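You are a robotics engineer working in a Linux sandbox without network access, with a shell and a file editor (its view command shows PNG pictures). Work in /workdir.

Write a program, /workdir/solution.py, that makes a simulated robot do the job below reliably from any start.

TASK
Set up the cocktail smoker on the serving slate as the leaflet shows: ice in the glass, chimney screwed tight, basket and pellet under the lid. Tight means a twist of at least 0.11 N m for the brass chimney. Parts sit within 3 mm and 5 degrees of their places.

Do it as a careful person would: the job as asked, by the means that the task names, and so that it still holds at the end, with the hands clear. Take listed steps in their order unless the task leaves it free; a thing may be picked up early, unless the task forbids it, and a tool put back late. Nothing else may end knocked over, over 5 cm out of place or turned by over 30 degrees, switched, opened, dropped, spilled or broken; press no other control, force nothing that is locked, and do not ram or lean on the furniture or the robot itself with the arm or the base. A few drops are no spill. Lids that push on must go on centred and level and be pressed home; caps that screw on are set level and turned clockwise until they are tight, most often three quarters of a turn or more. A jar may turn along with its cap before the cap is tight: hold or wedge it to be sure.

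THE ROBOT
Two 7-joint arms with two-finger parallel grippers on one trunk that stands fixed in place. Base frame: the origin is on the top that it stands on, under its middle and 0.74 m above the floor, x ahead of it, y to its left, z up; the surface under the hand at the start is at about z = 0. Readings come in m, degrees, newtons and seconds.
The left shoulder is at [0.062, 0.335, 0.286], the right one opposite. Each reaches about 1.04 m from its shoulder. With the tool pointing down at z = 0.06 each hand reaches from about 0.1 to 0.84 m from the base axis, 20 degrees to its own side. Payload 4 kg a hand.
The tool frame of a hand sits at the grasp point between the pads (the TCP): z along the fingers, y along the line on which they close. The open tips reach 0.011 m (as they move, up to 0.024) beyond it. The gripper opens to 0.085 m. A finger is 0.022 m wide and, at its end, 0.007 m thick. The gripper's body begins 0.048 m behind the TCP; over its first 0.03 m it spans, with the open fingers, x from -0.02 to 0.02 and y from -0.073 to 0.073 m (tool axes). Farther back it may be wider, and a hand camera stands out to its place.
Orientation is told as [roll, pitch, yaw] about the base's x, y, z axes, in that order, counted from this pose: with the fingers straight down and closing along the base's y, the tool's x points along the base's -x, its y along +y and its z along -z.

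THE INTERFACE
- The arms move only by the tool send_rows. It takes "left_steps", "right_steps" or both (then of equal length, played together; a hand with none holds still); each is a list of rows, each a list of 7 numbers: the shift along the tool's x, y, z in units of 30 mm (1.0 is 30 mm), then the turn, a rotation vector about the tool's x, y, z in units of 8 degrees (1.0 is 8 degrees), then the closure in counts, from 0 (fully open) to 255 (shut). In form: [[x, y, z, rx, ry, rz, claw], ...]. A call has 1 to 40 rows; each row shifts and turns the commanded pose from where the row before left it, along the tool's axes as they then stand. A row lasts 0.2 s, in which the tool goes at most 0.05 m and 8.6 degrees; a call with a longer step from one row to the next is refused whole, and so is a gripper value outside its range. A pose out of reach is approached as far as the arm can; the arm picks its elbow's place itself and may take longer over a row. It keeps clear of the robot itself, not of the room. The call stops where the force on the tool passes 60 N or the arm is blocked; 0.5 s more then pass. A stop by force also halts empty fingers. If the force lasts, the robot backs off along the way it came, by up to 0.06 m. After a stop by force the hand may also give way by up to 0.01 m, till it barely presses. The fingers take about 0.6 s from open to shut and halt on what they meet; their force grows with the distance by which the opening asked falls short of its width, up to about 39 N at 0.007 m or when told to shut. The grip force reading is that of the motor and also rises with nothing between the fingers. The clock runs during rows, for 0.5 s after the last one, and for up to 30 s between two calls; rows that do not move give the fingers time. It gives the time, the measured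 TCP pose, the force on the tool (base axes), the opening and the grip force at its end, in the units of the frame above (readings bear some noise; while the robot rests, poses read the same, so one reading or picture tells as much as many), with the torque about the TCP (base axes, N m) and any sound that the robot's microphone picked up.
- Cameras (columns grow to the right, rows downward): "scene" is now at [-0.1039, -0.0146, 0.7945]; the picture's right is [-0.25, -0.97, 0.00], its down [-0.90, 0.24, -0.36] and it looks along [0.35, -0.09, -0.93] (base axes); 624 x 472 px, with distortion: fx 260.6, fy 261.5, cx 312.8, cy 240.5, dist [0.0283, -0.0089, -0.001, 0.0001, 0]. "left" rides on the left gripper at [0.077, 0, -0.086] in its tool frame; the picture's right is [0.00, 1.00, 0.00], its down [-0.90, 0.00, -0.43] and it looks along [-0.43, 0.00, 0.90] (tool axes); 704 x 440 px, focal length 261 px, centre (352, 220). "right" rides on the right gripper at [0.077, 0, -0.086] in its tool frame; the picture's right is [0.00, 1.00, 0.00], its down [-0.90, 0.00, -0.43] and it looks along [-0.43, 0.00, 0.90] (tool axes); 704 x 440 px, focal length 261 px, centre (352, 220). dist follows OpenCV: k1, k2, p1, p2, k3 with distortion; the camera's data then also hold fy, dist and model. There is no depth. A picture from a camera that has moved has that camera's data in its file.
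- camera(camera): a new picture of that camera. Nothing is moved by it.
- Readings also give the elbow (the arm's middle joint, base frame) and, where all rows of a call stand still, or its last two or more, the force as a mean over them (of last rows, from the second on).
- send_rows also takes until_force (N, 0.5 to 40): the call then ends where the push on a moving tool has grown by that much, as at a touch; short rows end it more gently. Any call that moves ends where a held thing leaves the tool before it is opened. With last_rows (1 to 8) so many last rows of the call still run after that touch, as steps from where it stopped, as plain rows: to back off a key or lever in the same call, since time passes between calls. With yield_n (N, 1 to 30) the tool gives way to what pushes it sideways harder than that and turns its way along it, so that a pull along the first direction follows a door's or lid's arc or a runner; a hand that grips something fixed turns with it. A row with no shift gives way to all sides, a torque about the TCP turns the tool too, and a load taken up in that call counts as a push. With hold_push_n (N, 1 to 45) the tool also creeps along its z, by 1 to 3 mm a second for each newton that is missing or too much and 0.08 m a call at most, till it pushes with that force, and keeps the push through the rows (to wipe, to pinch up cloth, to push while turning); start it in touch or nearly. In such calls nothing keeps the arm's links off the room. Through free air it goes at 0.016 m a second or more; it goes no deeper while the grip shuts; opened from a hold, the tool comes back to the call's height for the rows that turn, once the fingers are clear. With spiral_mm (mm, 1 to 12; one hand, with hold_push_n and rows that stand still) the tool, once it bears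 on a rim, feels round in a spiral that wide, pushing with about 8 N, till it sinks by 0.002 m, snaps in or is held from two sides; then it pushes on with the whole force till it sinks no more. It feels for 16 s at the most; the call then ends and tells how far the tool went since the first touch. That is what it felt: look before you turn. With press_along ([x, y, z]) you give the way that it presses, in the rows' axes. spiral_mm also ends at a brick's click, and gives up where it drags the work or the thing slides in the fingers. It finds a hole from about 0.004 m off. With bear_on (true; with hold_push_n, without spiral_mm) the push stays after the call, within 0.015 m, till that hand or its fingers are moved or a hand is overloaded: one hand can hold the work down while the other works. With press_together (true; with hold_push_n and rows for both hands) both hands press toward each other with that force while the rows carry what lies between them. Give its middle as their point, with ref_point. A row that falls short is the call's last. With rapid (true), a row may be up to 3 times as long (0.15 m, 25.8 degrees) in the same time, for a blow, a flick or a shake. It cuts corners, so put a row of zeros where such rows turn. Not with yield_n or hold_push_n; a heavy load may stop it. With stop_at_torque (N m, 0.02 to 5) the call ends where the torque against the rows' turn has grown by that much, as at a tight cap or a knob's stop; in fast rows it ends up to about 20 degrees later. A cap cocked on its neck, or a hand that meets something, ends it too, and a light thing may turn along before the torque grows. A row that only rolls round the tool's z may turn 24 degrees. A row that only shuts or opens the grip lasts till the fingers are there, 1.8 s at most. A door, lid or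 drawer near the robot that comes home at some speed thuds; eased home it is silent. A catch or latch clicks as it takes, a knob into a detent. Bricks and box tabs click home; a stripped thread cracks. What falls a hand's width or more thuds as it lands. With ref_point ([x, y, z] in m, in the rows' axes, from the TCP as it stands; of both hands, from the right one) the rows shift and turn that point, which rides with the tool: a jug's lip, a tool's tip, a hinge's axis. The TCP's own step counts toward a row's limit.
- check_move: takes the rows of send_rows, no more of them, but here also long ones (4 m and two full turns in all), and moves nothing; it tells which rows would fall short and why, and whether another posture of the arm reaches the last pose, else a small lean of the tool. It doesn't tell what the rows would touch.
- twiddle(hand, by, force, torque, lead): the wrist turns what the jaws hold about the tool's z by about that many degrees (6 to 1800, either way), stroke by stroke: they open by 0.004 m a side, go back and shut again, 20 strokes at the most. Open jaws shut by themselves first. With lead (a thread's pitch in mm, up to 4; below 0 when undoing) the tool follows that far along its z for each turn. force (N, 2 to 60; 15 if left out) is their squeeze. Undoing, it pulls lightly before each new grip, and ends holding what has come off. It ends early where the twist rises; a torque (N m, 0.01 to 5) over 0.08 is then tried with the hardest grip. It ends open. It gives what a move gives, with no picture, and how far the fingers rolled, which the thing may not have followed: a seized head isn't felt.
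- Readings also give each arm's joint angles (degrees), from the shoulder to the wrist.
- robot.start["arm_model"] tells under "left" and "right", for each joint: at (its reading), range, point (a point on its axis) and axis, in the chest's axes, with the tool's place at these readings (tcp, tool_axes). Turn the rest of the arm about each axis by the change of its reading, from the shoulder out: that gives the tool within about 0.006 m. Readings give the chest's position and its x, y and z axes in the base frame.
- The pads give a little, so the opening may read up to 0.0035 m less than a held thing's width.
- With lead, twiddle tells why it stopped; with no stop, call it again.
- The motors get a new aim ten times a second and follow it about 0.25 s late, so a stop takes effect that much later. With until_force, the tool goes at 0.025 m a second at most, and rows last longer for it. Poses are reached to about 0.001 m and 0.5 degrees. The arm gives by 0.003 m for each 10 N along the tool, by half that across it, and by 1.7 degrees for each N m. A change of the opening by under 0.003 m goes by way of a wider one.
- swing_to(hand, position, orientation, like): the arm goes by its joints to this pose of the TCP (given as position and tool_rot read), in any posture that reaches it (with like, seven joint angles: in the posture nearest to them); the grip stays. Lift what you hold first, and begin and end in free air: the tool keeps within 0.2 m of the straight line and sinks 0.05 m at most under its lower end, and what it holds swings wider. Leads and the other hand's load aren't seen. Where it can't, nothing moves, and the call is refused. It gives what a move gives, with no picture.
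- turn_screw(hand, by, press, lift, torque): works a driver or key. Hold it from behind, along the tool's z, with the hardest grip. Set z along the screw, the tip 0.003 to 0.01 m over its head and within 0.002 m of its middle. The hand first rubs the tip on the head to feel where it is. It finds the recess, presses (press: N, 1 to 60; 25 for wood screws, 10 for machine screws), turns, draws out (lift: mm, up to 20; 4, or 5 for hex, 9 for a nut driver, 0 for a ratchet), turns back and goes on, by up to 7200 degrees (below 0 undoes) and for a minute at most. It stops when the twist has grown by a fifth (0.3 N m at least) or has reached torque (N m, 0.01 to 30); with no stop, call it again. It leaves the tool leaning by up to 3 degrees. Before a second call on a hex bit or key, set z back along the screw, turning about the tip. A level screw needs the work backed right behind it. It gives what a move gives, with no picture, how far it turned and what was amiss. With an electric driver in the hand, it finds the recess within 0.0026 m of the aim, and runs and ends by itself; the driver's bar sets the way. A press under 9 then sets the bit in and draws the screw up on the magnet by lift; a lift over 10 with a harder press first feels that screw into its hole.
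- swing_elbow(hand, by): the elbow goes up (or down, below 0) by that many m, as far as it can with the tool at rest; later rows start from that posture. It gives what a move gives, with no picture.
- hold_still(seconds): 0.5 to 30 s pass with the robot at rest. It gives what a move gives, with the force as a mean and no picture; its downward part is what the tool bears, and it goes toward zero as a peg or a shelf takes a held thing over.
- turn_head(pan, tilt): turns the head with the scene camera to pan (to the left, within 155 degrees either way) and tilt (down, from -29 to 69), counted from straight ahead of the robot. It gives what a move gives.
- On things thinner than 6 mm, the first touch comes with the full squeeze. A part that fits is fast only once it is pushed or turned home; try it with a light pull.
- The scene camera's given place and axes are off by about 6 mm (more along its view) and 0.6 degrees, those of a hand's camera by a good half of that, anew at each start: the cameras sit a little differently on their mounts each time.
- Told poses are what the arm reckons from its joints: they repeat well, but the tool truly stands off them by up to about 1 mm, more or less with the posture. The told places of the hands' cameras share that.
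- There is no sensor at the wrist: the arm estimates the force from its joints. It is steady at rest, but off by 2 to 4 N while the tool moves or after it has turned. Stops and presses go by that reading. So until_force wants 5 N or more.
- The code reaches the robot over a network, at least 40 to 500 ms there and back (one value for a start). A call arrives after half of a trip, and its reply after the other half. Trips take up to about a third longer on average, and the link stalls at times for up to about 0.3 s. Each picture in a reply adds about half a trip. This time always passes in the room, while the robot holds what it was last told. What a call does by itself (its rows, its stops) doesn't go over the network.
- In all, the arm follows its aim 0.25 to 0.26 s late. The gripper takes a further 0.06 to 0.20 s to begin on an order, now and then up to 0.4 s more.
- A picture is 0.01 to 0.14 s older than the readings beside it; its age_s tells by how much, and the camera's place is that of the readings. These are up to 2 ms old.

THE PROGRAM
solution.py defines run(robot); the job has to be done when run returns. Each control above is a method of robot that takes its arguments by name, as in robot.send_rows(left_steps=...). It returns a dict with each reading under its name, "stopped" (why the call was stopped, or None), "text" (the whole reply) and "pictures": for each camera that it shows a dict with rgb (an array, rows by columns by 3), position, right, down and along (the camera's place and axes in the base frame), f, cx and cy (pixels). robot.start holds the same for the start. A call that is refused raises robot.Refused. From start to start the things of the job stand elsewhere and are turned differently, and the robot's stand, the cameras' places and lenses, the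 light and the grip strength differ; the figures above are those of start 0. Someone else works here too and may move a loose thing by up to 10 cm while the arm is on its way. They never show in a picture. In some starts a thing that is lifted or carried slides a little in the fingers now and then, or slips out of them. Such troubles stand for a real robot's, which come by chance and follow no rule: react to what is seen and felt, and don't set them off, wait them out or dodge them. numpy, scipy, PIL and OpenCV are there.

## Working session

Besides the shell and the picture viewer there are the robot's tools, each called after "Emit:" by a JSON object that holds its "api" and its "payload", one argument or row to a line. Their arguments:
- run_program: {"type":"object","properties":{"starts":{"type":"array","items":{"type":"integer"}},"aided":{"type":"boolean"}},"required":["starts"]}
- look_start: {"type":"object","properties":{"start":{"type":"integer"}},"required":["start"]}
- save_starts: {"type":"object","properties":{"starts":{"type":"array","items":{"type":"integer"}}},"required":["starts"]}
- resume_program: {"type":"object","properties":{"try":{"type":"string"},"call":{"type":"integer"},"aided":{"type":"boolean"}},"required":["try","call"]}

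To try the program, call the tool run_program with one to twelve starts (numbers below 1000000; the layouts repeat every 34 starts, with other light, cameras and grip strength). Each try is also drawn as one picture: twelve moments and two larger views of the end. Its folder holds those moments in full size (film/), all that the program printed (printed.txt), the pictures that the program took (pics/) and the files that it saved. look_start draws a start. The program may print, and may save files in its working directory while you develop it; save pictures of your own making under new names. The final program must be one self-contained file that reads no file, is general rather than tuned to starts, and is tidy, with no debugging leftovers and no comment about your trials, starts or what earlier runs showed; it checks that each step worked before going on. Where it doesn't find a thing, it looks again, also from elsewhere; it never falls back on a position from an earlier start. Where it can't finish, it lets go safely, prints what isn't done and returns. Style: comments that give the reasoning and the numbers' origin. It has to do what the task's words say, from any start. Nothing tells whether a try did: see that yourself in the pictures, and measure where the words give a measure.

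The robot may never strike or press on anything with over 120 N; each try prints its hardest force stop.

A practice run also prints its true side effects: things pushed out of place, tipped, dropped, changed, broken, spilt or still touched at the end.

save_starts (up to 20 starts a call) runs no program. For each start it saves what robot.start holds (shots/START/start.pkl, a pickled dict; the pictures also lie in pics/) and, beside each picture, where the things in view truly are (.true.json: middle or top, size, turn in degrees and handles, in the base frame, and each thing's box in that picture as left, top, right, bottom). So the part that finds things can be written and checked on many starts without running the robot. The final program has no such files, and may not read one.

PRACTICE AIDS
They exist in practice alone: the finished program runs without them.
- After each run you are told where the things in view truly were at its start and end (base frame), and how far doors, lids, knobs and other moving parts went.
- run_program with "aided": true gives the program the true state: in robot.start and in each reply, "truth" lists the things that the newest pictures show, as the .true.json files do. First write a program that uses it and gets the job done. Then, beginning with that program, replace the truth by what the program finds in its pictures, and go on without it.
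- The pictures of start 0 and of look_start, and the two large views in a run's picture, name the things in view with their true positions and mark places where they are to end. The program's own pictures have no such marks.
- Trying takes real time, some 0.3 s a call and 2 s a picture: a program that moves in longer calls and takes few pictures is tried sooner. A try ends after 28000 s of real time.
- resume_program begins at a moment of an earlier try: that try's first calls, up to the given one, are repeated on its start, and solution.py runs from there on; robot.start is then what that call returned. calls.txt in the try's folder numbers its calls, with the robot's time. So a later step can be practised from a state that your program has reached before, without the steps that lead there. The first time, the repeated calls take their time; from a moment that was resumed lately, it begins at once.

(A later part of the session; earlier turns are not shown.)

View /workdir/dev/layouts.png

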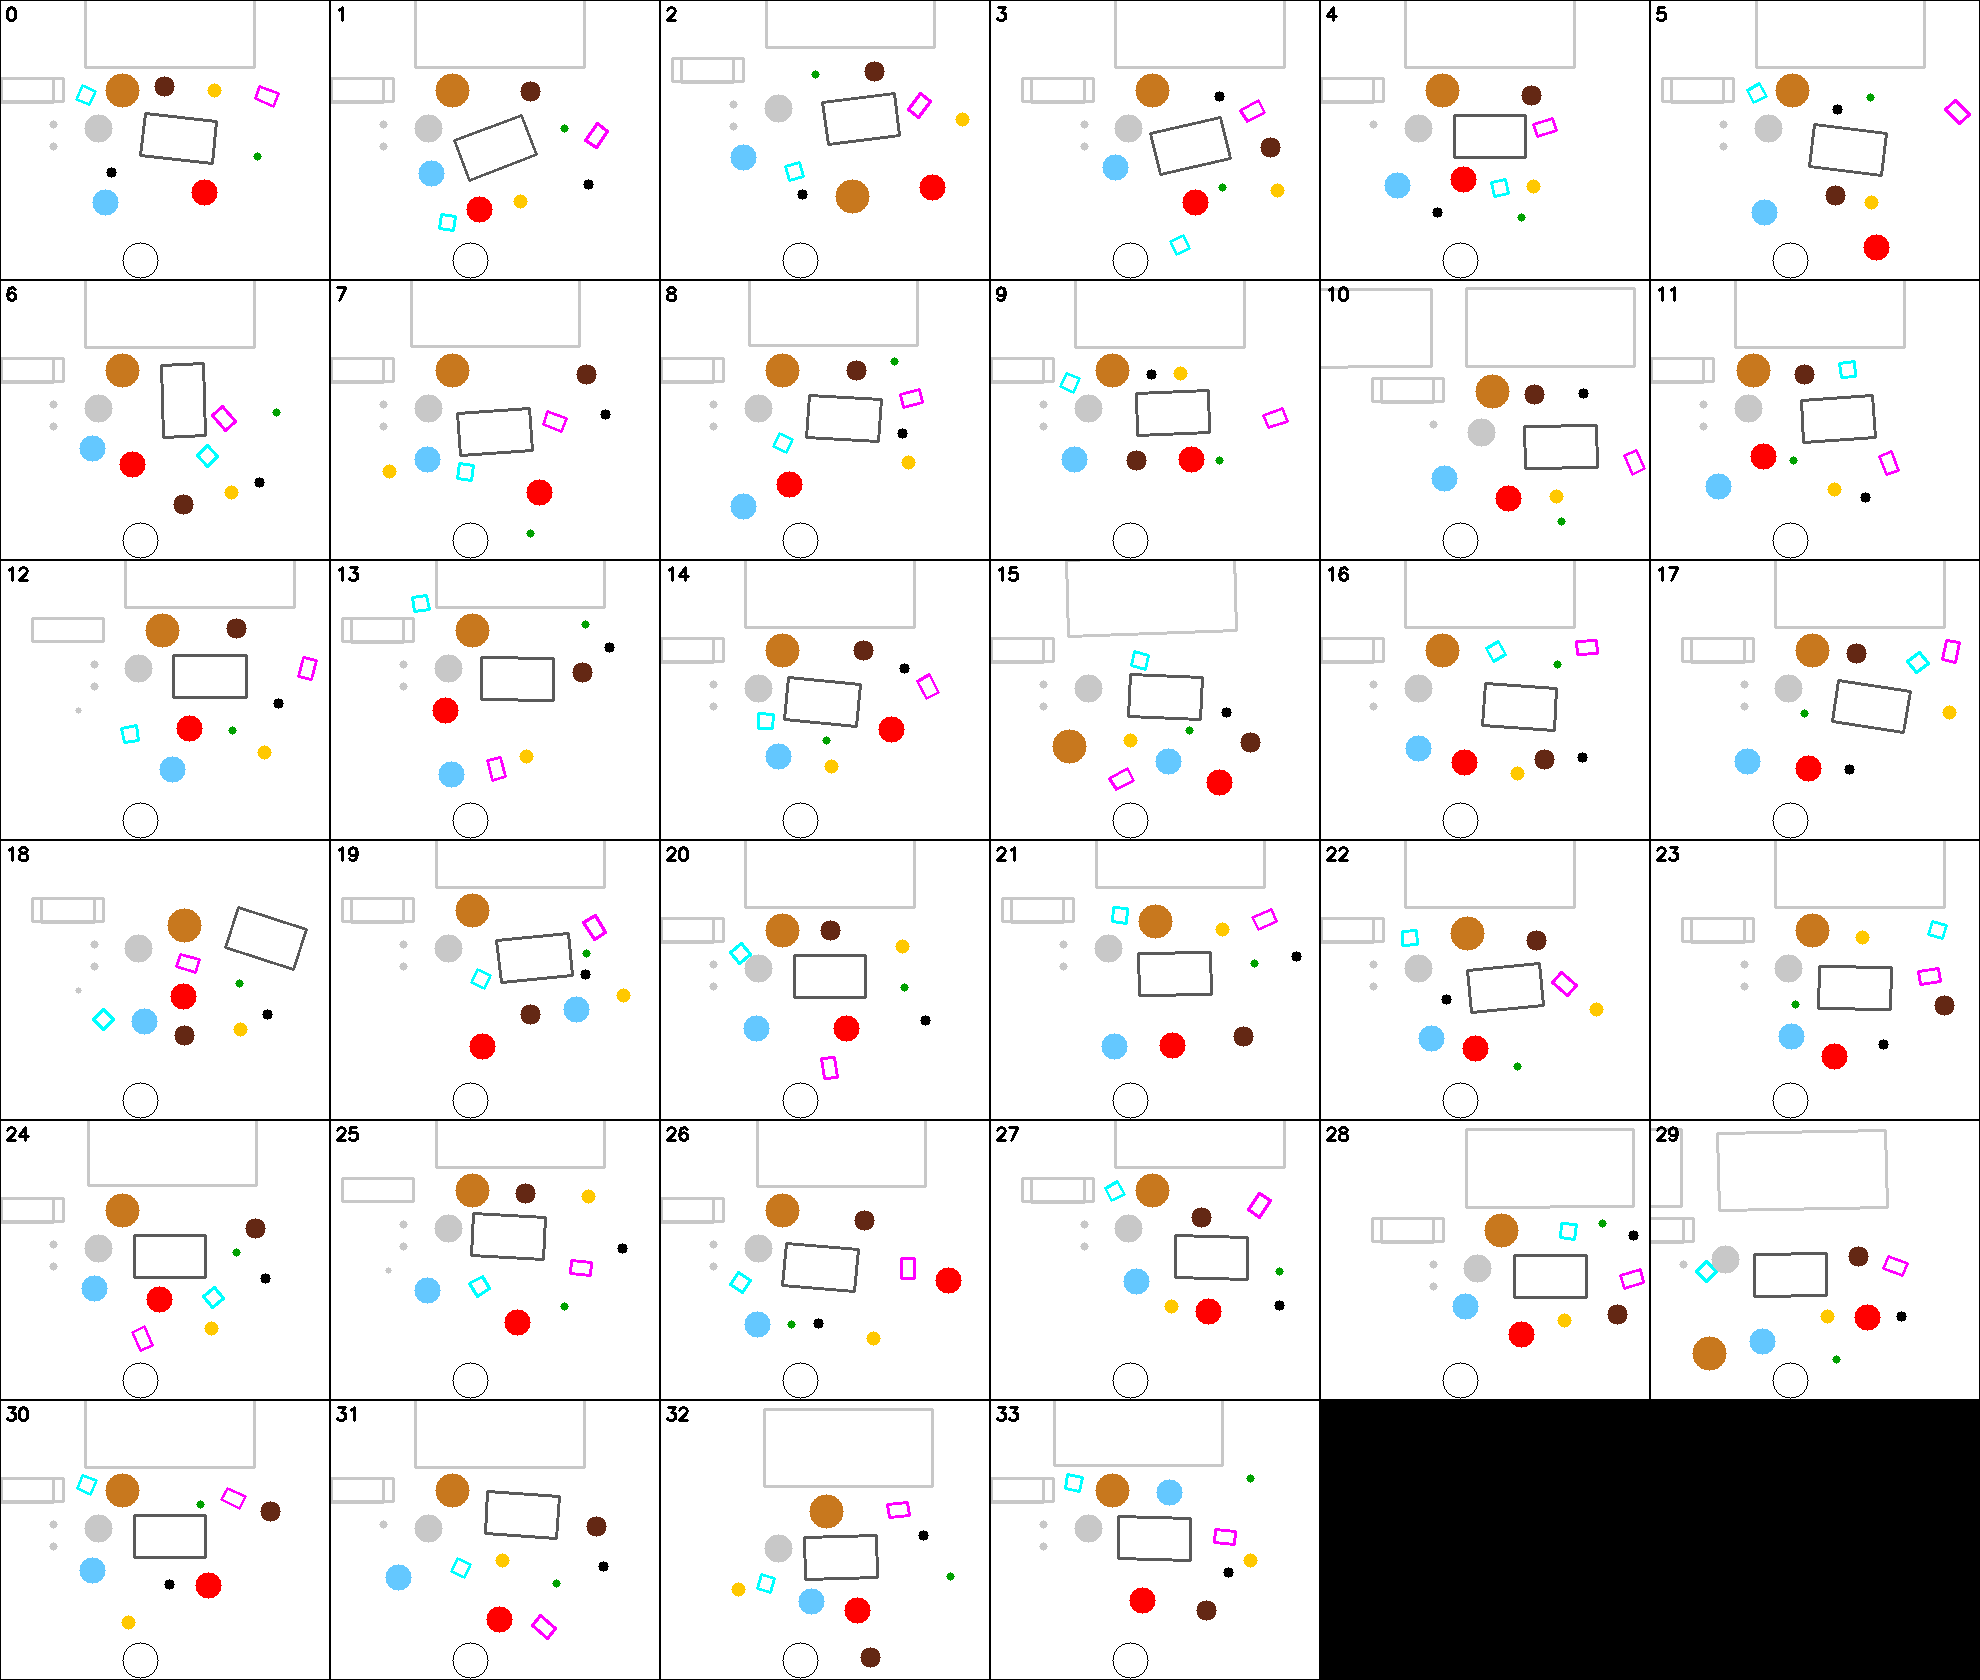

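View /workdir/dev/scenes0.png

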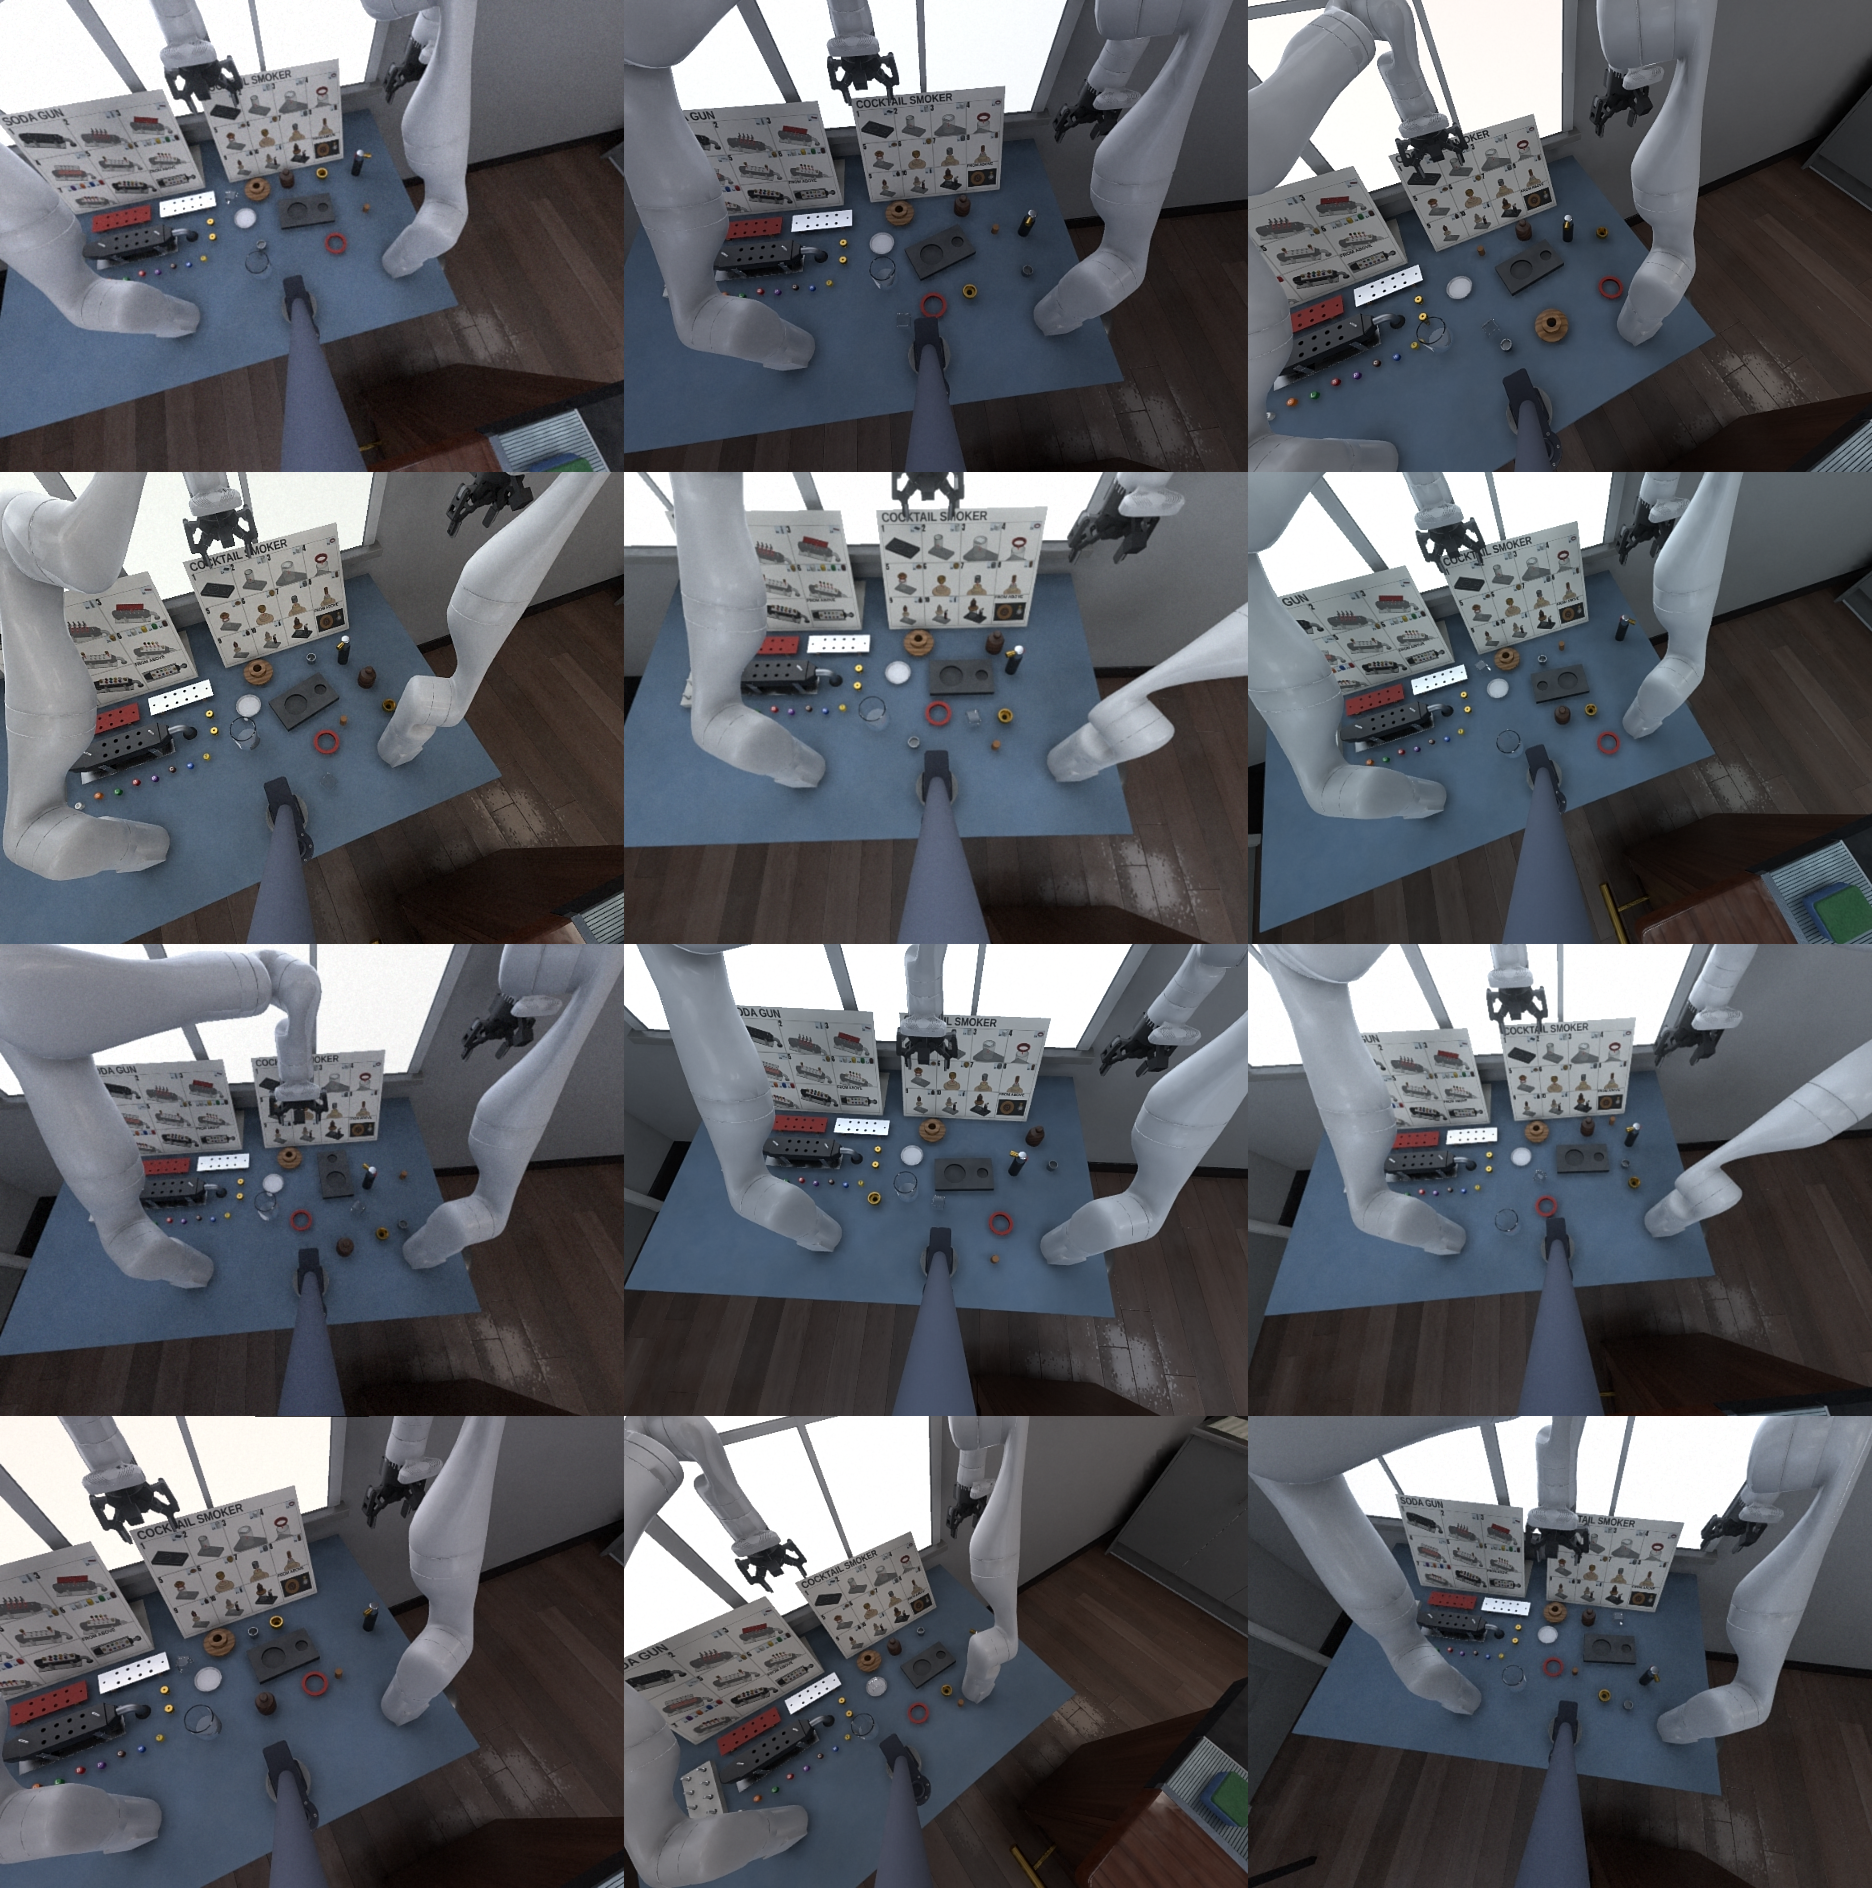

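```bash
cd /workdir; cat > dev/lib0.py <<'E'
import numpy as np, pickle, cv2
from scipy.spatial.transform import Rotation as Rot
R0=np.diag([-1.,1.,-1.])
def rpy2R(r): return Rot.from_euler('xyz',r,degrees=True).as_matrix()@R0
def R2rpy(R): return Rot.from_matrix(R@R0).as_euler('xyz',degrees=True)
class Bot:
    def __init__(s,robot):
        s.r=robot; s.last=robot.start; s.claw={'left':0,'right':0}; s.n=0; s.truth={}; s.log=[]
        for h in s.claw:
            if s.last[h+'_grasp_force']>5: s.claw[h]=255
        s.up(robot.start)
    def up(s,rep):
        if 'left_position' in rep: s.last=rep
        t=rep.get('truth')
        if t:
            for x in (t['things'] if isinstance(t,dict) else t): s.truth[x['name']]=x
        return rep
    def pose(s,h): return np.array(s.last[h+'_position']),rpy2R(s.last[h+'_tool_rot'])
    def rows(s,h,p,R=None,claw=None,step=0.045,ang=8.):
        p0,Ra=s.pose(h); p=np.array(p,float)
        if R is None: R=Ra
        if claw is not None: s.claw[h]=claw
        rv=Rot.from_matrix(Ra.T@R).as_rotvec()
        n=int(max(1,np.ceil(np.linalg.norm(p-p0)/step),np.ceil(np.degrees(np.linalg.norm(rv))/ang)))
        out=[];Rc=Ra
        for i in range(n):
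            out.append([*(Rc.T@(p-p0)/n/0.03),*(np.degrees(rv)/n/8),s.claw[h]])
            Rc=Rc@Rot.from_rotvec(rv/n).as_matrix()
        return [[float(v) for v in r] for r in out]
    def move(s,h,p,R=None,claw=None,step=0.045,ang=8.,**kw):
        rows=s.rows(h,p,R,claw,step,ang)
        for i in range(0,len(rows),40):
            rep=s.up(s.r.send_rows(**{h+'_steps':rows[i:i+40]},**kw))
            if rep['stopped']: print('STOP',rep['stopped']); break
        return rep
    def grip(s,h,claw):
        s.claw[h]=claw
        return s.up(s.r.send_rows(**{h+'_steps':[[0,0,0,0,0,0,claw]]}))
    def snap(s,cam,name=None):
        rep=s.up(s.r.camera(camera=cam)); pic=rep['pictures'][cam]
        if name:
            d=dict(pic); d['truth']=dict(s.truth); d['read']={k:v for k,v in s.last.items() if k not in('pictures','text','truth','arm_model')}; d['cam']=cam
            pickle.dump(d,open(name+'.pkl','wb'))
        return pic
    def show(s,h,tag=''):
        l=s.last; print(tag,'t',l['time_s'],'p',l[h+'_position'],'r',l[h+'_tool_rot'],'F',l[h+'_force'],'M',l[h+'_moment'],'w',l[h+'_grip_width'],'g',l[h+'_grasp_force'],'q',l[h+'_joint angles'],l['stopped'])
E
cat > dev/e1.py <<'E'
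def run(robot):
    b=Bot(robot)
    print(type(robot.start['truth']), dir(robot))
    h='left'
    R=rpy2R([0,-12,0])
    k=0
    for (x,z) in [(0.56,0.275),(0.51,0.2),(0.465,0.135)]:
        for y in ([0.03,-0.075,-0.18] if k%2==0 else [-0.18,-0.075,0.03]):
            rep=b.move(h,[x,y,z],R); b.show(h)
            b.snap(h,f'leaf{k}_{int(y*1000)}')
        k+=1
    print(rep['text']); print(rep.keys(), rep['pictures'].keys())
    rep=robot.camera(camera='left'); print(rep['text'],rep.keys())
    rep=robot.check_move(left_steps=[[0,0,-3,0,0,0,0]]); print(rep)
    rep=robot.check_move(left_steps=[[0,0,-3,0,0,0,0],[0,-30,0,0,0,0,0]]); print(rep)
    rep=robot.check_move(left_steps=[[0,0,-3,0,0,0,0],[0,0,0,0,0,20,0],[0,0,0,0,0,20,0]]); print(rep)
E
cat dev/lib0.py dev/e1.py > solution.py
```

```text
(no output)
```

Emit:
{"api": "run_program", "payload": {
  "starts": [0],
  "aided": true
}}

```text
start 0: the program ran to its end; ended at 20 s after 22 calls; force stops 0; side effects: none; picture: runs/004_start0/film.png
truly, at the start (base frame, m): serving slate middle [0.304, -0.097, 0.009], turned -96.0 degrees; rocks glass middle [0.145, 0.086, 0.042], turned -87.0 degrees; ice block middle [0.412, 0.135, 0.018], turned 158.0 degrees; rim seal middle [0.168, -0.161, 0.006], turned 35.0 degrees; smoke top middle [0.425, 0.045, 0.018], turned -90.0 degrees; mesh basket middle [0.219, 0.07, 0.012], turned -167.0 degrees; wood pellet middle [0.258, -0.293, 0.016], turned -129.0 degrees; snuffer lid middle [0.434, -0.062, 0.035], turned -76.0 degrees; bar torch middle [0.409, -0.317, 0.054], turned -111.0 degrees; brass chimney middle [0.425, -0.186, 0.014], turned 18.0 degrees; smoker leaflet middle [0.579, -0.075, 0.133], turned -90.0 degrees; ice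 dish middle [0.33, 0.105, 0.005], turned -90.0 degrees; thumb nut middle [0.34, 0.215, 0.01], turned -90.0 degrees; button plate middle [0.425, 0.28, 0.014], turned -90.0 degrees; plate rest middle [0.425, 0.28, 0.006], turned -90.0 degrees; thumb nut middle [0.285, 0.215, 0.01], turned -90.0 degrees
truly, at the end (base frame, m): serving slate middle [0.304, -0.097, 0.009], turned -96.0 degrees; rocks glass middle [0.145, 0.086, 0.042], turned -87.0 degrees; ice block middle [0.412, 0.135, 0.018], turned 158.0 degrees; rim seal middle [0.168, -0.161, 0.006], turned 35.0 degrees; smoke top middle [0.425, 0.045, 0.018], turned -90.0 degrees; mesh basket middle [0.219, 0.07, 0.012], turned -167.0 degrees; wood pellet middle [0.258, -0.293, 0.016], turned -129.0 degrees; snuffer lid middle [0.434, -0.062, 0.035], turned -76.0 degrees; bar torch middle [0.409, -0.317, 0.054], turned -111.0 degrees; brass chimney middle [0.425, -0.186, 0.014], turned 18.0 degrees; smoker leaflet middle [0.579, -0.075, 0.133], turned -90.0 degrees; ice dish middle [0.33, 0.105, 0.005], turned -90.0 degrees; thumb nut middle [0.34, 0.215, 0.01], turned -90.0 degrees
re': [0.33, 0.105, 0.005], 'size': [0.072, 0.07, 0.01], 'yaw': -90.0, 'tilt': 0, 'foot_top_z': [0.0, 0.01]}, {'name': 'thumb nut', 'centre': [0.34, 0.215, 0.01], 'size': [0.021, 0.021, 0.02], 'yaw': -90.0, 'tilt': 0, 'foot_top_z': [0.0, 0.02]}], 'pictures': {}}
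{'stopped': None, 'text': 'left hand would fall short: row 2, 3 (row 2: joint 7 at its end (1 is at the shoulder); short by 0.001 m and 76.0 degrees; another posture of the arm reaches the last pose)', 'left hand would fall short': 'row 2, 3 (row 2: joint 7 at its end (1 is at the shoulder); short by 0.001 m and 76.0 degrees; another posture of the arm reaches the last pose)', 'truth': [{'name': 'serving slate', 'centre': [0.304, -0.097, 0.009], 'size': [0.18, 0.105, 0.018], 'yaw': -96.0, 'tilt': 0, 'foot_top_z': [0.0, 0.018]}, {'name': 'rocks glass', 'centre': [0.145, 0.086, 0.042], 'size': [0.067, 0.067, 0.084], 'yaw': -87.0, 'tilt': 0, 'foot_top_z': [0.0, 0.084]}, {'name': 'ice block', 'centre': [0.412, 0.135, 0.018], 'size': [0.036, 0.036, 0.036], 'yaw': 158.0, 'tilt': 0, 'foot_top_z': [0.0, 0.036]}, {'name': 'rim seal', 'centre': [0.168, -0.161, 0.006], 'size': [0.069, 0.069, 0.011], 'yaw': 35.0, 'tilt': 0, 'foot_top_z': [0.0, 0.011]}, {'name': 'smoke top', 'centre': [0.425, 0.045, 0.018], 'size': [0.088, 0.088, 0.036], 'yaw': -90.0, 'tilt': 0, 'foot_top_z': [0.0, 0.036]}, {'name': 'mesh basket', 'centre': [0.219, 0.07, 0.012], 'size': [0.027, 0.027, 0.024], 'yaw': -167.0, 'tilt': 0, 'foot_top_z': [0.0, 0.024]}, {'name': 'wood pellet', 'centre': [0.258, -0.293, 0.016], 'size': [0.02, 0.02, 0.032], 'yaw': -129.0, 'tilt': 0, 'foot_top_z': [0.0, 0.032]}, {'name': 'snuffer lid', 'centre': [0.434, -0.062, 0.035], 'size': [0.051, 0.051, 0.07], 'yaw': -76.0, 'tilt': 0, 'foot_top_z': [0.0, 0.07]}, {'name': 'bar torch', 'centre': [0.409, -0.317, 0.054], 'size': [0.05, 0.033, 0.108], 'yaw': -111.0, 'tilt': 0, 'foot_top_z': [0.0, 0.108]}, {'name': 'brass chimney', 'centre': [0.425, -0.186, 0.014], 'size': [0.038, 0.038, 0.028], 'yaw': 18.0, 'tilt': 0, 'foot_top_z': [0.0, 0.028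]}, {'name': 'smoker leaflet', 'centre': [0.579, -0.075, 0.133], 'size': [0.42, 0.193, 0.265], 'yaw': -90.0, 'tilt': 0, 'foot_top_z': [0.0, 0.265]}, {'name': 'ice dish', 'centre': [0.33, 0.105, 0.005], 'size': [0.072, 0.07, 0.01], 'yaw': -90.0, 'tilt': 0, 'foot_top_z': [0.0, 0.01]}, {'name': 'thumb nut', 'centre': [0.34, 0.215, 0.01], 'size': [0.021, 0.021, 0.02], 'yaw': -90.0, 'tilt': 0, 'foot_top_z': [0.0, 0.02]}], 'pictures': {}}
```

```bash
cd /workdir; ls -R runs/004_start0 | head -70; cut -c1-400 runs/004_start0/printed.txt; cut -c1-200 runs/004_start0/calls.txt | head
```

```text
runs/004_start0:
calls.txt
film
film.png
leaf0_-180.pkl
leaf0_-75.pkl
leaf0_30.pkl
leaf1_-180.pkl
leaf1_-75.pkl
leaf1_30.pkl
leaf2_-180.pkl
leaf2_-75.pkl
leaf2_30.pkl
pics
printed.txt
solution.py

runs/004_start0/film:
00_0s.png
01_0s.png
02_5s.png
03_5s.png
04_5s.png
05_12s.png
06_12s.png
07_18s.png
08_18s.png
09_18s.png
10_20s.png
11_20s.png

runs/004_start0/pics:
000_left.json
000_left.png
000_right.json
000_right.png
000_scene.json
000_scene.png
002_left.json
002_left.png
004_left.json
004_left.png
007_left.json
007_left.png
009_left.json
009_left.png
011_left.json
011_left.png
014_left.json
014_left.png
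016_left.json
016_left.png
018_left.json
018_left.png
021_left.json
021_left.png
022_left.json
022_left.png
<class 'list'> ['Refused', '__class__', '__delattr__', '__dict__', '__dir__', '__doc__', '__eq__', '__firstlineno__', '__format__', '__ge__', '__getattr__', '__getattribute__', '__getstate__', '__gt__', '__hash__', '__init__', '__init_subclass__', '__le__', '__lt__', '__module__', '__ne__', '__new__', '__reduce__', '__reduce_ex__', '__repr__', '__setattr__', '__sizeof__', '__static_attributes__', 
 t 1.3 p [0.5602, 0.0292, 0.2745] r [0.2, -11.9, 0.2] F [-0.8, 1.8, 1.3] M [-0.44, 0.03, -0.01] w 0.0853 g 0.0 q [25.2, 33.3, -17.2, 69.4, 18.1, 70.0, 135.9] None
 t 3.1 p [0.5587, -0.0739, 0.2754] r [0.1, -12.2, -0.2] F [0.0, 0.6, -1.4] M [-0.28, 0.08, 0.02] w 0.0853 g 0.1 q [36.1, 42.7, -16.5, 52.2, 20.5, 78.5, 129.9] None
 t 5.2 p [0.5602, -0.1798, 0.276] r [-0.3, -12.1, 0.0] F [1.3, 0.9, 0.3] M [-0.21, 0.19, 0.0] w 0.0853 g 0.2 q [48.0, 61.6, -14.2, 12.1, 22.3, 98.6, 131.0] None
 t 7.2 p [0.5098, -0.1803, 0.2006] r [0.0, -11.9, 0.0] F [0.3, 0.3, 0.5] M [-0.11, 0.0, -0.06] w 0.0853 g 0.1 q [47.5, 52.4, -15.1, 46.4, 22.4, 76.3, 119.7] None
 t 9.8 p [0.5105, -0.0761, 0.1985] r [0.0, -11.9, 0.0] F [-0.3, 1.4, 0.4] M [-0.34, 0.07, 0.03] w 0.0853 g 0.0 q [38.5, 40.3, -14.8, 70.8, 20.8, 63.3, 122.3] None
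 t 11.8 p [0.5092, 0.0308, 0.2006] r [-0.1, -11.9, 0.0] F [0.3, -1.5, 0.1] M [0.14, 0.11, 0.04] w 0.0853 g 0.0 q [27.1, 31.2, -16.7, 87.5, 20.0, 54.8, 128.7] None
 t 13.6 p [0.4651, 0.0293, 0.1352] r [0.0, -12.0, 0.0] F [1.0, 0.3, 0.4] M [-0.08, 0.24, 0.04] w 0.0853 g 0.1 q [31.3, 32.4, -14.7, 99.5, 24.1, 42.6, 119.8] None
 t 16.2 p [0.4657, -0.0739, 0.1349] r [0.0, -11.9, 0.0] F [-0.8, -0.8, -1.3] M [-0.04, -0.16, 0.07] w 0.0853 g 0.0 q [41.8, 40.3, -13.4, 83.7, 23.2, 51.4, 114.7] None
 t 18.0 p [0.4653, -0.1802, 0.1352] r [0.1, -12.2, 0.1] F [0.7, 1.4, 0.1] M [-0.4, 0.12, -0.11] w 0.0853 g 0.1 q [50.3, 51.0, -13.4, 61.6, 23.3, 63.6, 112.0] None
time_s: 18.0
left_position: [0.4653, -0.1802, 0.1352]
left_tool_rot: [0.1, -12.2, 0.1]
left_force: [0.7, 1.4, 0.1]
left_moment: [-0.4, 0.12, -0.11]
left_grip_width: 0.0853
left_grasp_force: 0.1
left_joint angles: [50.3, 51.0, -13.4, 61.6, 23.3, 63.6, 112.0]
left_elbow: [0.2729, 0.0828, 0.552]
right_position: [0.4366, -0.4141, 0.2718]
right_tool_rot: [0.0, 0.0, -0.1]
right_force: [0.6, 1.3, -1.3]
right_moment: [-0.2, 0.13, 0.17]
right_grip_width: 0.0853
right_grasp_force: 0.1
right_joint angles: [42.6, 28.5, 82.6, 100.3, -29.0, 77.5, -134.2]
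right_elbow: [0.2191, -0.1981, 0.6531]
left joints allow a turn about the tool's z of: [70.0, -330.0]
chest position: [0.0, 0.0001, 0.286]
chest axes: [[1.0, 0.0, 0.0], [0.0, 1.0, 0.0], [0.0, 0.0, 1.0]]
head pan, tilt: [-14.6, 68.8]
dict_keys(['stopped', 'text', 'time_s', 'left_position', 'left_tool_rot', 'left_force', 'left_moment', 'left_grip_width', 'left_grasp_force', 'left_joint angles', 'left_elbow', 'right_position', 'right_tool_rot', 'right_force', 'right_moment', 'right_grip_width', 'right_grasp_force', 'right_joint angles', 'right_elbow', "left joints allow a turn about the tool's z of", 'chest position', 'chest axe
taken dict_keys(['stopped', 'text', 'taken', 'truth', 'pictures'])
{'stopped': None, 'text': 'every row is in reach', 'every row is in reach': '', 'truth': [{'name': 'serving slate', 'centre': [0.304, -0.097, 0.009], 'size': [0.18, 0.105, 0.018], 'yaw': -96.0, 'tilt': 0, 'foot_top_z': [0.0, 0.018]}, {'name': 'rocks glass', 'centre': [0.145, 0.086, 0.042], 'size': [0.067, 0.067, 0.084], 'yaw': -87.0, 'tilt': 0, 'foot_top_z': [0.0, 0.084]}, {'name': 'ice block', 'c
{'stopped': None, 'text': 'left hand would fall short: row 2 (row 2: joint 4 at its end (1 is at the shoulder); short by 0.792 m and 0.0 degrees; no clear posture reaches the last pose from here)', 'left hand would fall short': 'row 2 (row 2: joint 4 at its end (1 is at the shoulder); short by 0.792 m and 0.0 degrees; no clear posture reaches the last pose from here)', 'truth': [{'name': 'serving 
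{'stopped': None, 'text': 'left hand would fall short: row 2, 3 (row 2: joint 7 at its end (1 is at the shoulder); short by 0.001 m and 76.0 degrees; another posture of the arm reaches the last pose)', 'left hand would fall short': 'row 2, 3 (row 2: joint 7 at its end (1 is at the shoulder); short by 0.001 m and 76.0 degrees; another posture of the arm reaches the last pose)', 'truth': [{'name': '
1 1.3 s send_rows
2 1.6 s camera
3 3.1 s send_rows
4 3.4 s camera
5 5.2 s send_rows
6 5.5 s camera
7 7.2 s send_rows
8 7.5 s camera
9 9.8 s send_rows
10 10.1 s camera
```

```bash
cd /workdir; python3 -c "
import pickle,cv2,numpy as np
rows=[]
for k in range(3):
    r=[]
    for y in [30,-75,-180]:
        im=pickle.load(open(f'runs/004_start0/leaf{k}_{y}.pkl','rb'))['rgb'][::-1,::-1,::-1]
        r.append(im[110:,60:-60])
    rows.append(np.hstack(r))
cv2.imwrite('dev/v.png',np.vstack(rows))
"
```

```text
(no output)
```

View /workdir/dev/v.png

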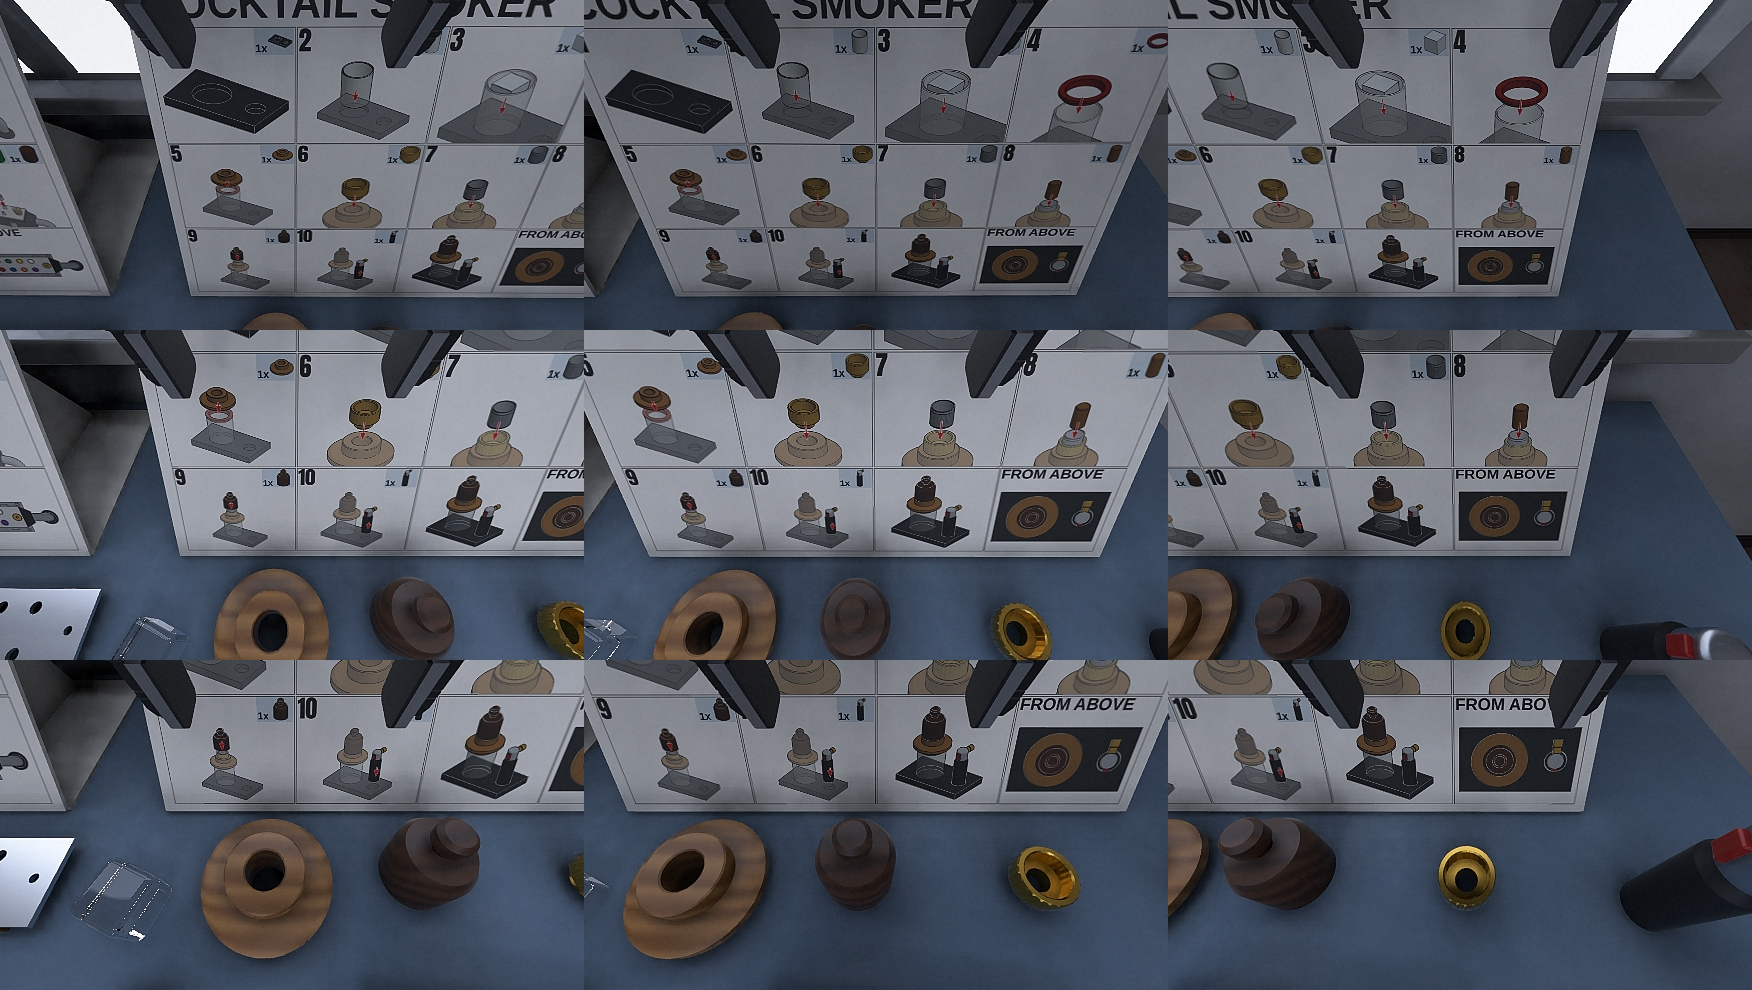

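```bash
cd /workdir; python3 -c "
import pickle,cv2,numpy as np
im=cv2.imread('dev/v.png')
def c(x0,y0,x1,y1):
    a=cv2.resize(im[y0:y1,x0:x1],None,fx=5,fy=5,interpolation=cv2.INTER_CUBIC); return np.clip(a*1.8,0,255).astype(np.uint8)
cv2.imwrite('dev/v2.png',np.vstack([c(1290,25,1590,145),c(1290,690,1590,810)]))
"
```

```text
(no output)
```

View /workdir/dev/v2.png

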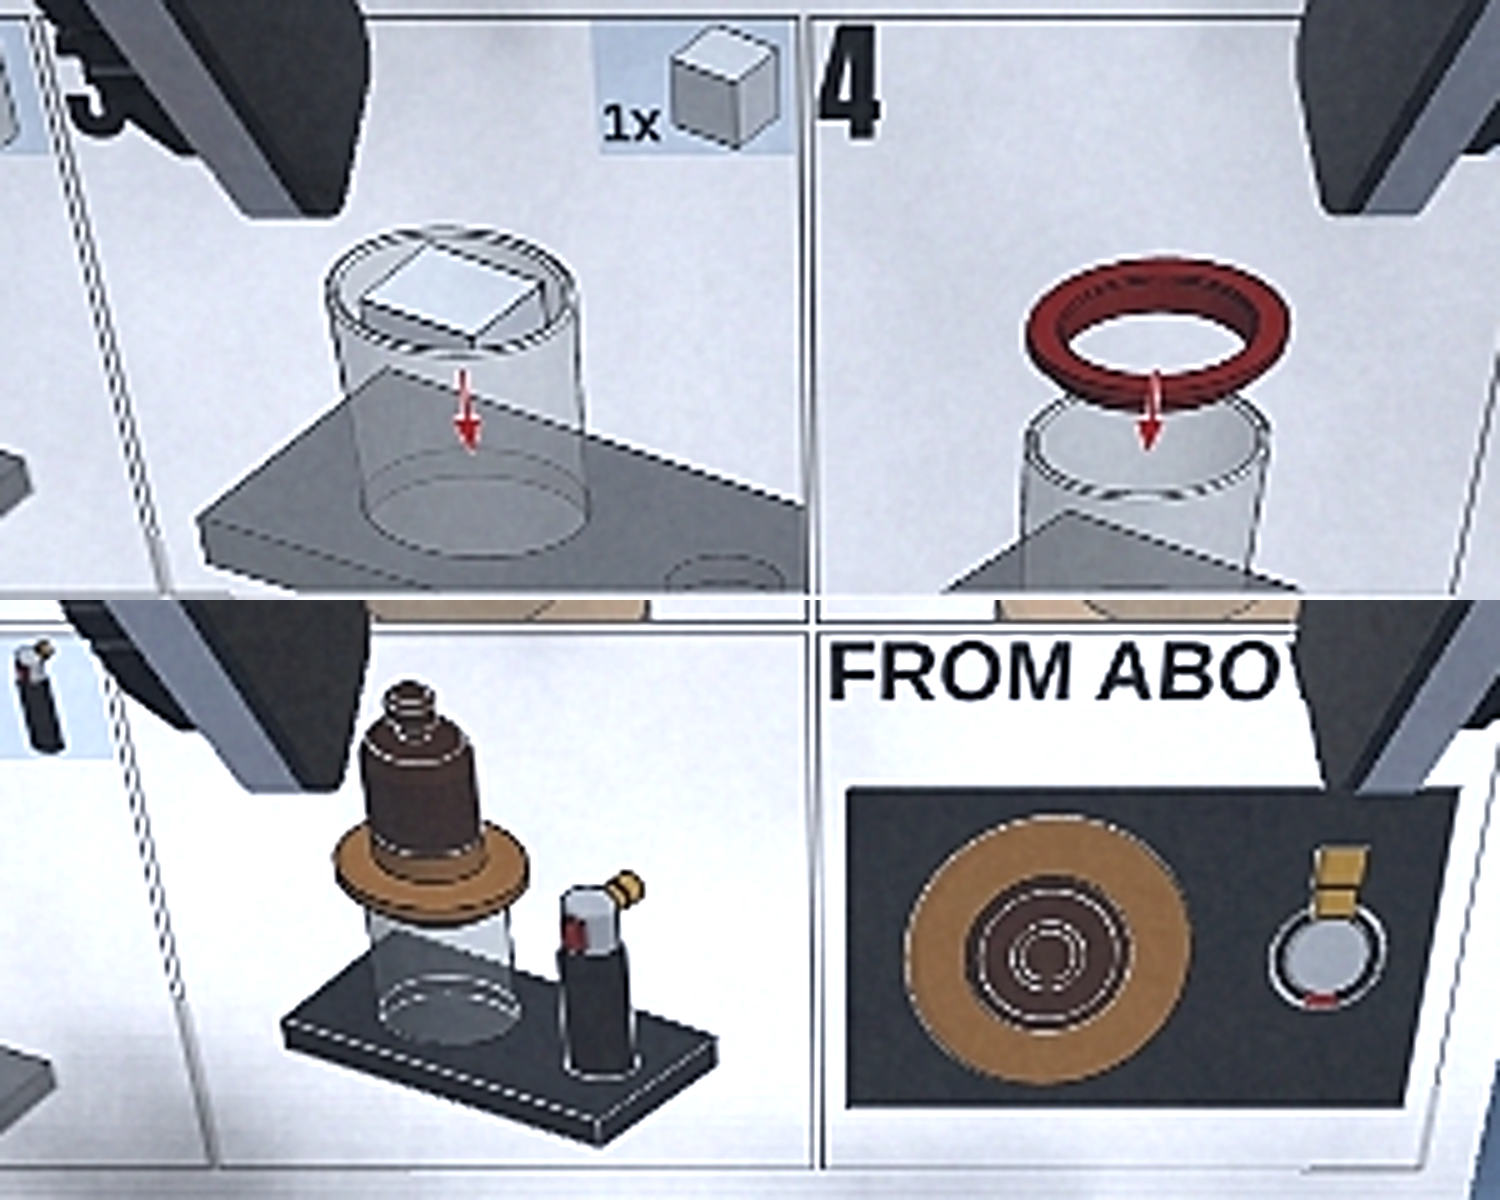

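```bash
cd /workdir; python3 -c "
import pickle,numpy as np
from scipy.spatial.transform import Rotation as Rot
np.set_printoptions(precision=4,suppress=True,linewidth=150)
for s in range(0,34,2):
    d=pickle.load(open(f'shots/{s}/start.pkl','rb'))
    print(s,np.round(d['left_joint angles']),np.round(d['right_joint angles']))
for s in [0]:
  d=pickle.load(open(f'shots/{s}/start.pkl','rb'))
  for h in ['left','right']:
    m=d['arm_model'][h]; P=np.array(m['point']+[m['tcp']]);A=np.array(m['axis']);R=np.array(m['tool_axes']).T
    for i in range(7):
        r=Rot.from_rotvec(A[i]*np.radians(-m['at'][i])).as_matrix()
        P[i+1:]=(P[i+1:]-P[i])@r.T+P[i];A[i+1:]=A[i+1:]@r.T;R=r@R
    print(np.hstack([P[:7],A]),P[7],R)
"
cat > dev/e2.py <<'E'
def run(robot):
    b=Bot(robot)
    T=b.truth
    b.move('left',[0.35,0.3,0.33])
    h='right'
    b.move(h,[0.35,-0.25,0.3])
    rep=b.up(robot.swing_to(hand=h,position=[0.33,-0.15,0.28],orientation=[0,0,0])); b.show(h)
    print(rep["right joints allow a turn about the tool's z of"])
    for n,z in [('serving slate',0.12),('rim seal',0.06),('brass chimney',0.07),('snuffer lid',0.10),('bar torch',0.14),('wood pellet',0.07),('mesh basket',0.11),('smoke top',0.10),('ice block',0.07),('rocks glass',0.12)]:
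        c=np.array(T[n]['centre'])
        p,R=b.pose(h)
        b.move(h,[p[0],p[1],0.17])
        b.move(h,[c[0],c[1],0.17],rpy2R([0,0,0]))
        b.move(h,[c[0],c[1],z],rpy2R([0,0,0])); b.show(h,n)
        b.snap(h,n.split()[1]+'_0')
    p,R=b.pose(h)
    b.move(h,[p[0],p[1],0.25])
    b.move(h,[0.3,-0.1,0.3],rpy2R([0,0,0])); b.snap(h,'s0')
    b.move(h,[0.3,-0.1,0.3],rpy2R([0,0,90])); b.snap(h,'s1'); b.show(h)
    b.move(h,[0.3,-0.1,0.3],rpy2R([0,0,179])); b.snap(h,'s2'); b.show(h)
E
cat dev/lib0.py dev/e2.py > solution.py
```

```text
0 [ 20.  23. -20.  73.   8.  85. 141.] [  43.   28.   83.  100.  -29.   78. -134.]
2 [ 33.  44.  -9.  44.   6.  92. 140.] [  27.   18.   63.   89.  -16.   83. -143.]
4 [ 27.  41. -17.  46.  11.  94. 140.] [120. -42.  78. 100.  41.  91. 134.]
6 [ 44.  23.  -4.  86.   2.  72. 132.] [  10.   25.   51.   77.  -20.   87. -141.]
8 [ 20.  37. -21.  55.  12.  90. 142.] [117. -42.  78. 102.  41.  89. 136.]
10 [ 28.  42. -16.  46.  11.  93. 140.] [ -13.   24.   29.   82.  -12.   76. -138.]
12 [ 46.  24.  -4.  81.   2.  75. 131.] [ -28.   20.   15.   82.   -5.   78. -136.]
14 [  4.  23. -34.  90.  13.  71. 140.] [-51.  38. -91.  93.  38.  88. 138.]
16 [ 45.  23.  -1.  88.   0.  69. 134.] [  37.   18.   58.   97.  -16.   74. -155.]
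18 [ 43.  24.  -7.  84.   3.  72. 130.] [  19.   11.   50.   94.   -8.   79. -148.]
20 [ 10.  24. -30.  86.  12.  73. 138.] [-24.  28. -53.  91.  23.  72. 148.]
22 [ 40.  20.  -5.  90.   2.  70. 135.] [108. -42.  69. 102.  39.  95. 139.]
24 [ 23.  36. -17.  52.  10.  93. 144.] [-50.  45. -91. 102.  46.  83. 130.]
26 [  8.  25. -31.  91.  14.  68. 138.] [-41.  37. -83.  90.  37.  86. 136.]
28 [ 51.  37.  10.  52.  -6.  91. 137.] [   9.   12.   36.  102.   -8.   68. -151.]
30 [ 25.  11. -16.  88.   3.  81. 140.] [121. -40.  79.  97.  40.  91. 136.]
32 [ 35.  46. -10.  32.   7. 103. 140.] [ -22.   25.   20.   82.   -9.   74. -137.]
[[ 0.06    0.33   -0.1283  0.      0.     -1.    ]
 [ 0.06    0.3354  0.      0.0001  1.      0.    ]
 [ 0.06    0.3417  0.2104 -0.0001  0.      1.    ]
 [ 0.0599  0.3354  0.4208 -0.      1.     -0.    ]
 [ 0.06    0.329   0.6293 -0.      0.      1.    ]
 [ 0.06    0.3289  0.7352 -0.0001  1.      0.    ]
 [ 0.06    0.3286  0.9026  0.0001 -0.      1.    ]] [0.06   0.3286 1.0447] [[-1.      0.0001  0.0001]
 [-0.0001 -1.     -0.    ]
 [ 0.0001 -0.      1.    ]]
[[ 0.06   -0.33   -0.1283  0.      0.      1.    ]
 [ 0.0599 -0.3354  0.      0.      1.      0.    ]
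 [ 0.06   -0.3418  0.2104 -0.      0.     -1.    ]
 [ 0.06   -0.3354  0.4208  0.0001  1.     -0.    ]
 [ 0.06   -0.329   0.6293 -0.0001 -0.     -1.    ]
 [ 0.06   -0.3289  0.7352  0.0002  1.     -0.0001]
 [ 0.06   -0.3287  0.9027 -0.     -0.0001 -1.    ]] [ 0.06   -0.3287  1.0447] [[-1.     -0.0002  0.    ]
 [ 0.0002 -1.      0.0001]
 [ 0.      0.0001  1.    ]]
```

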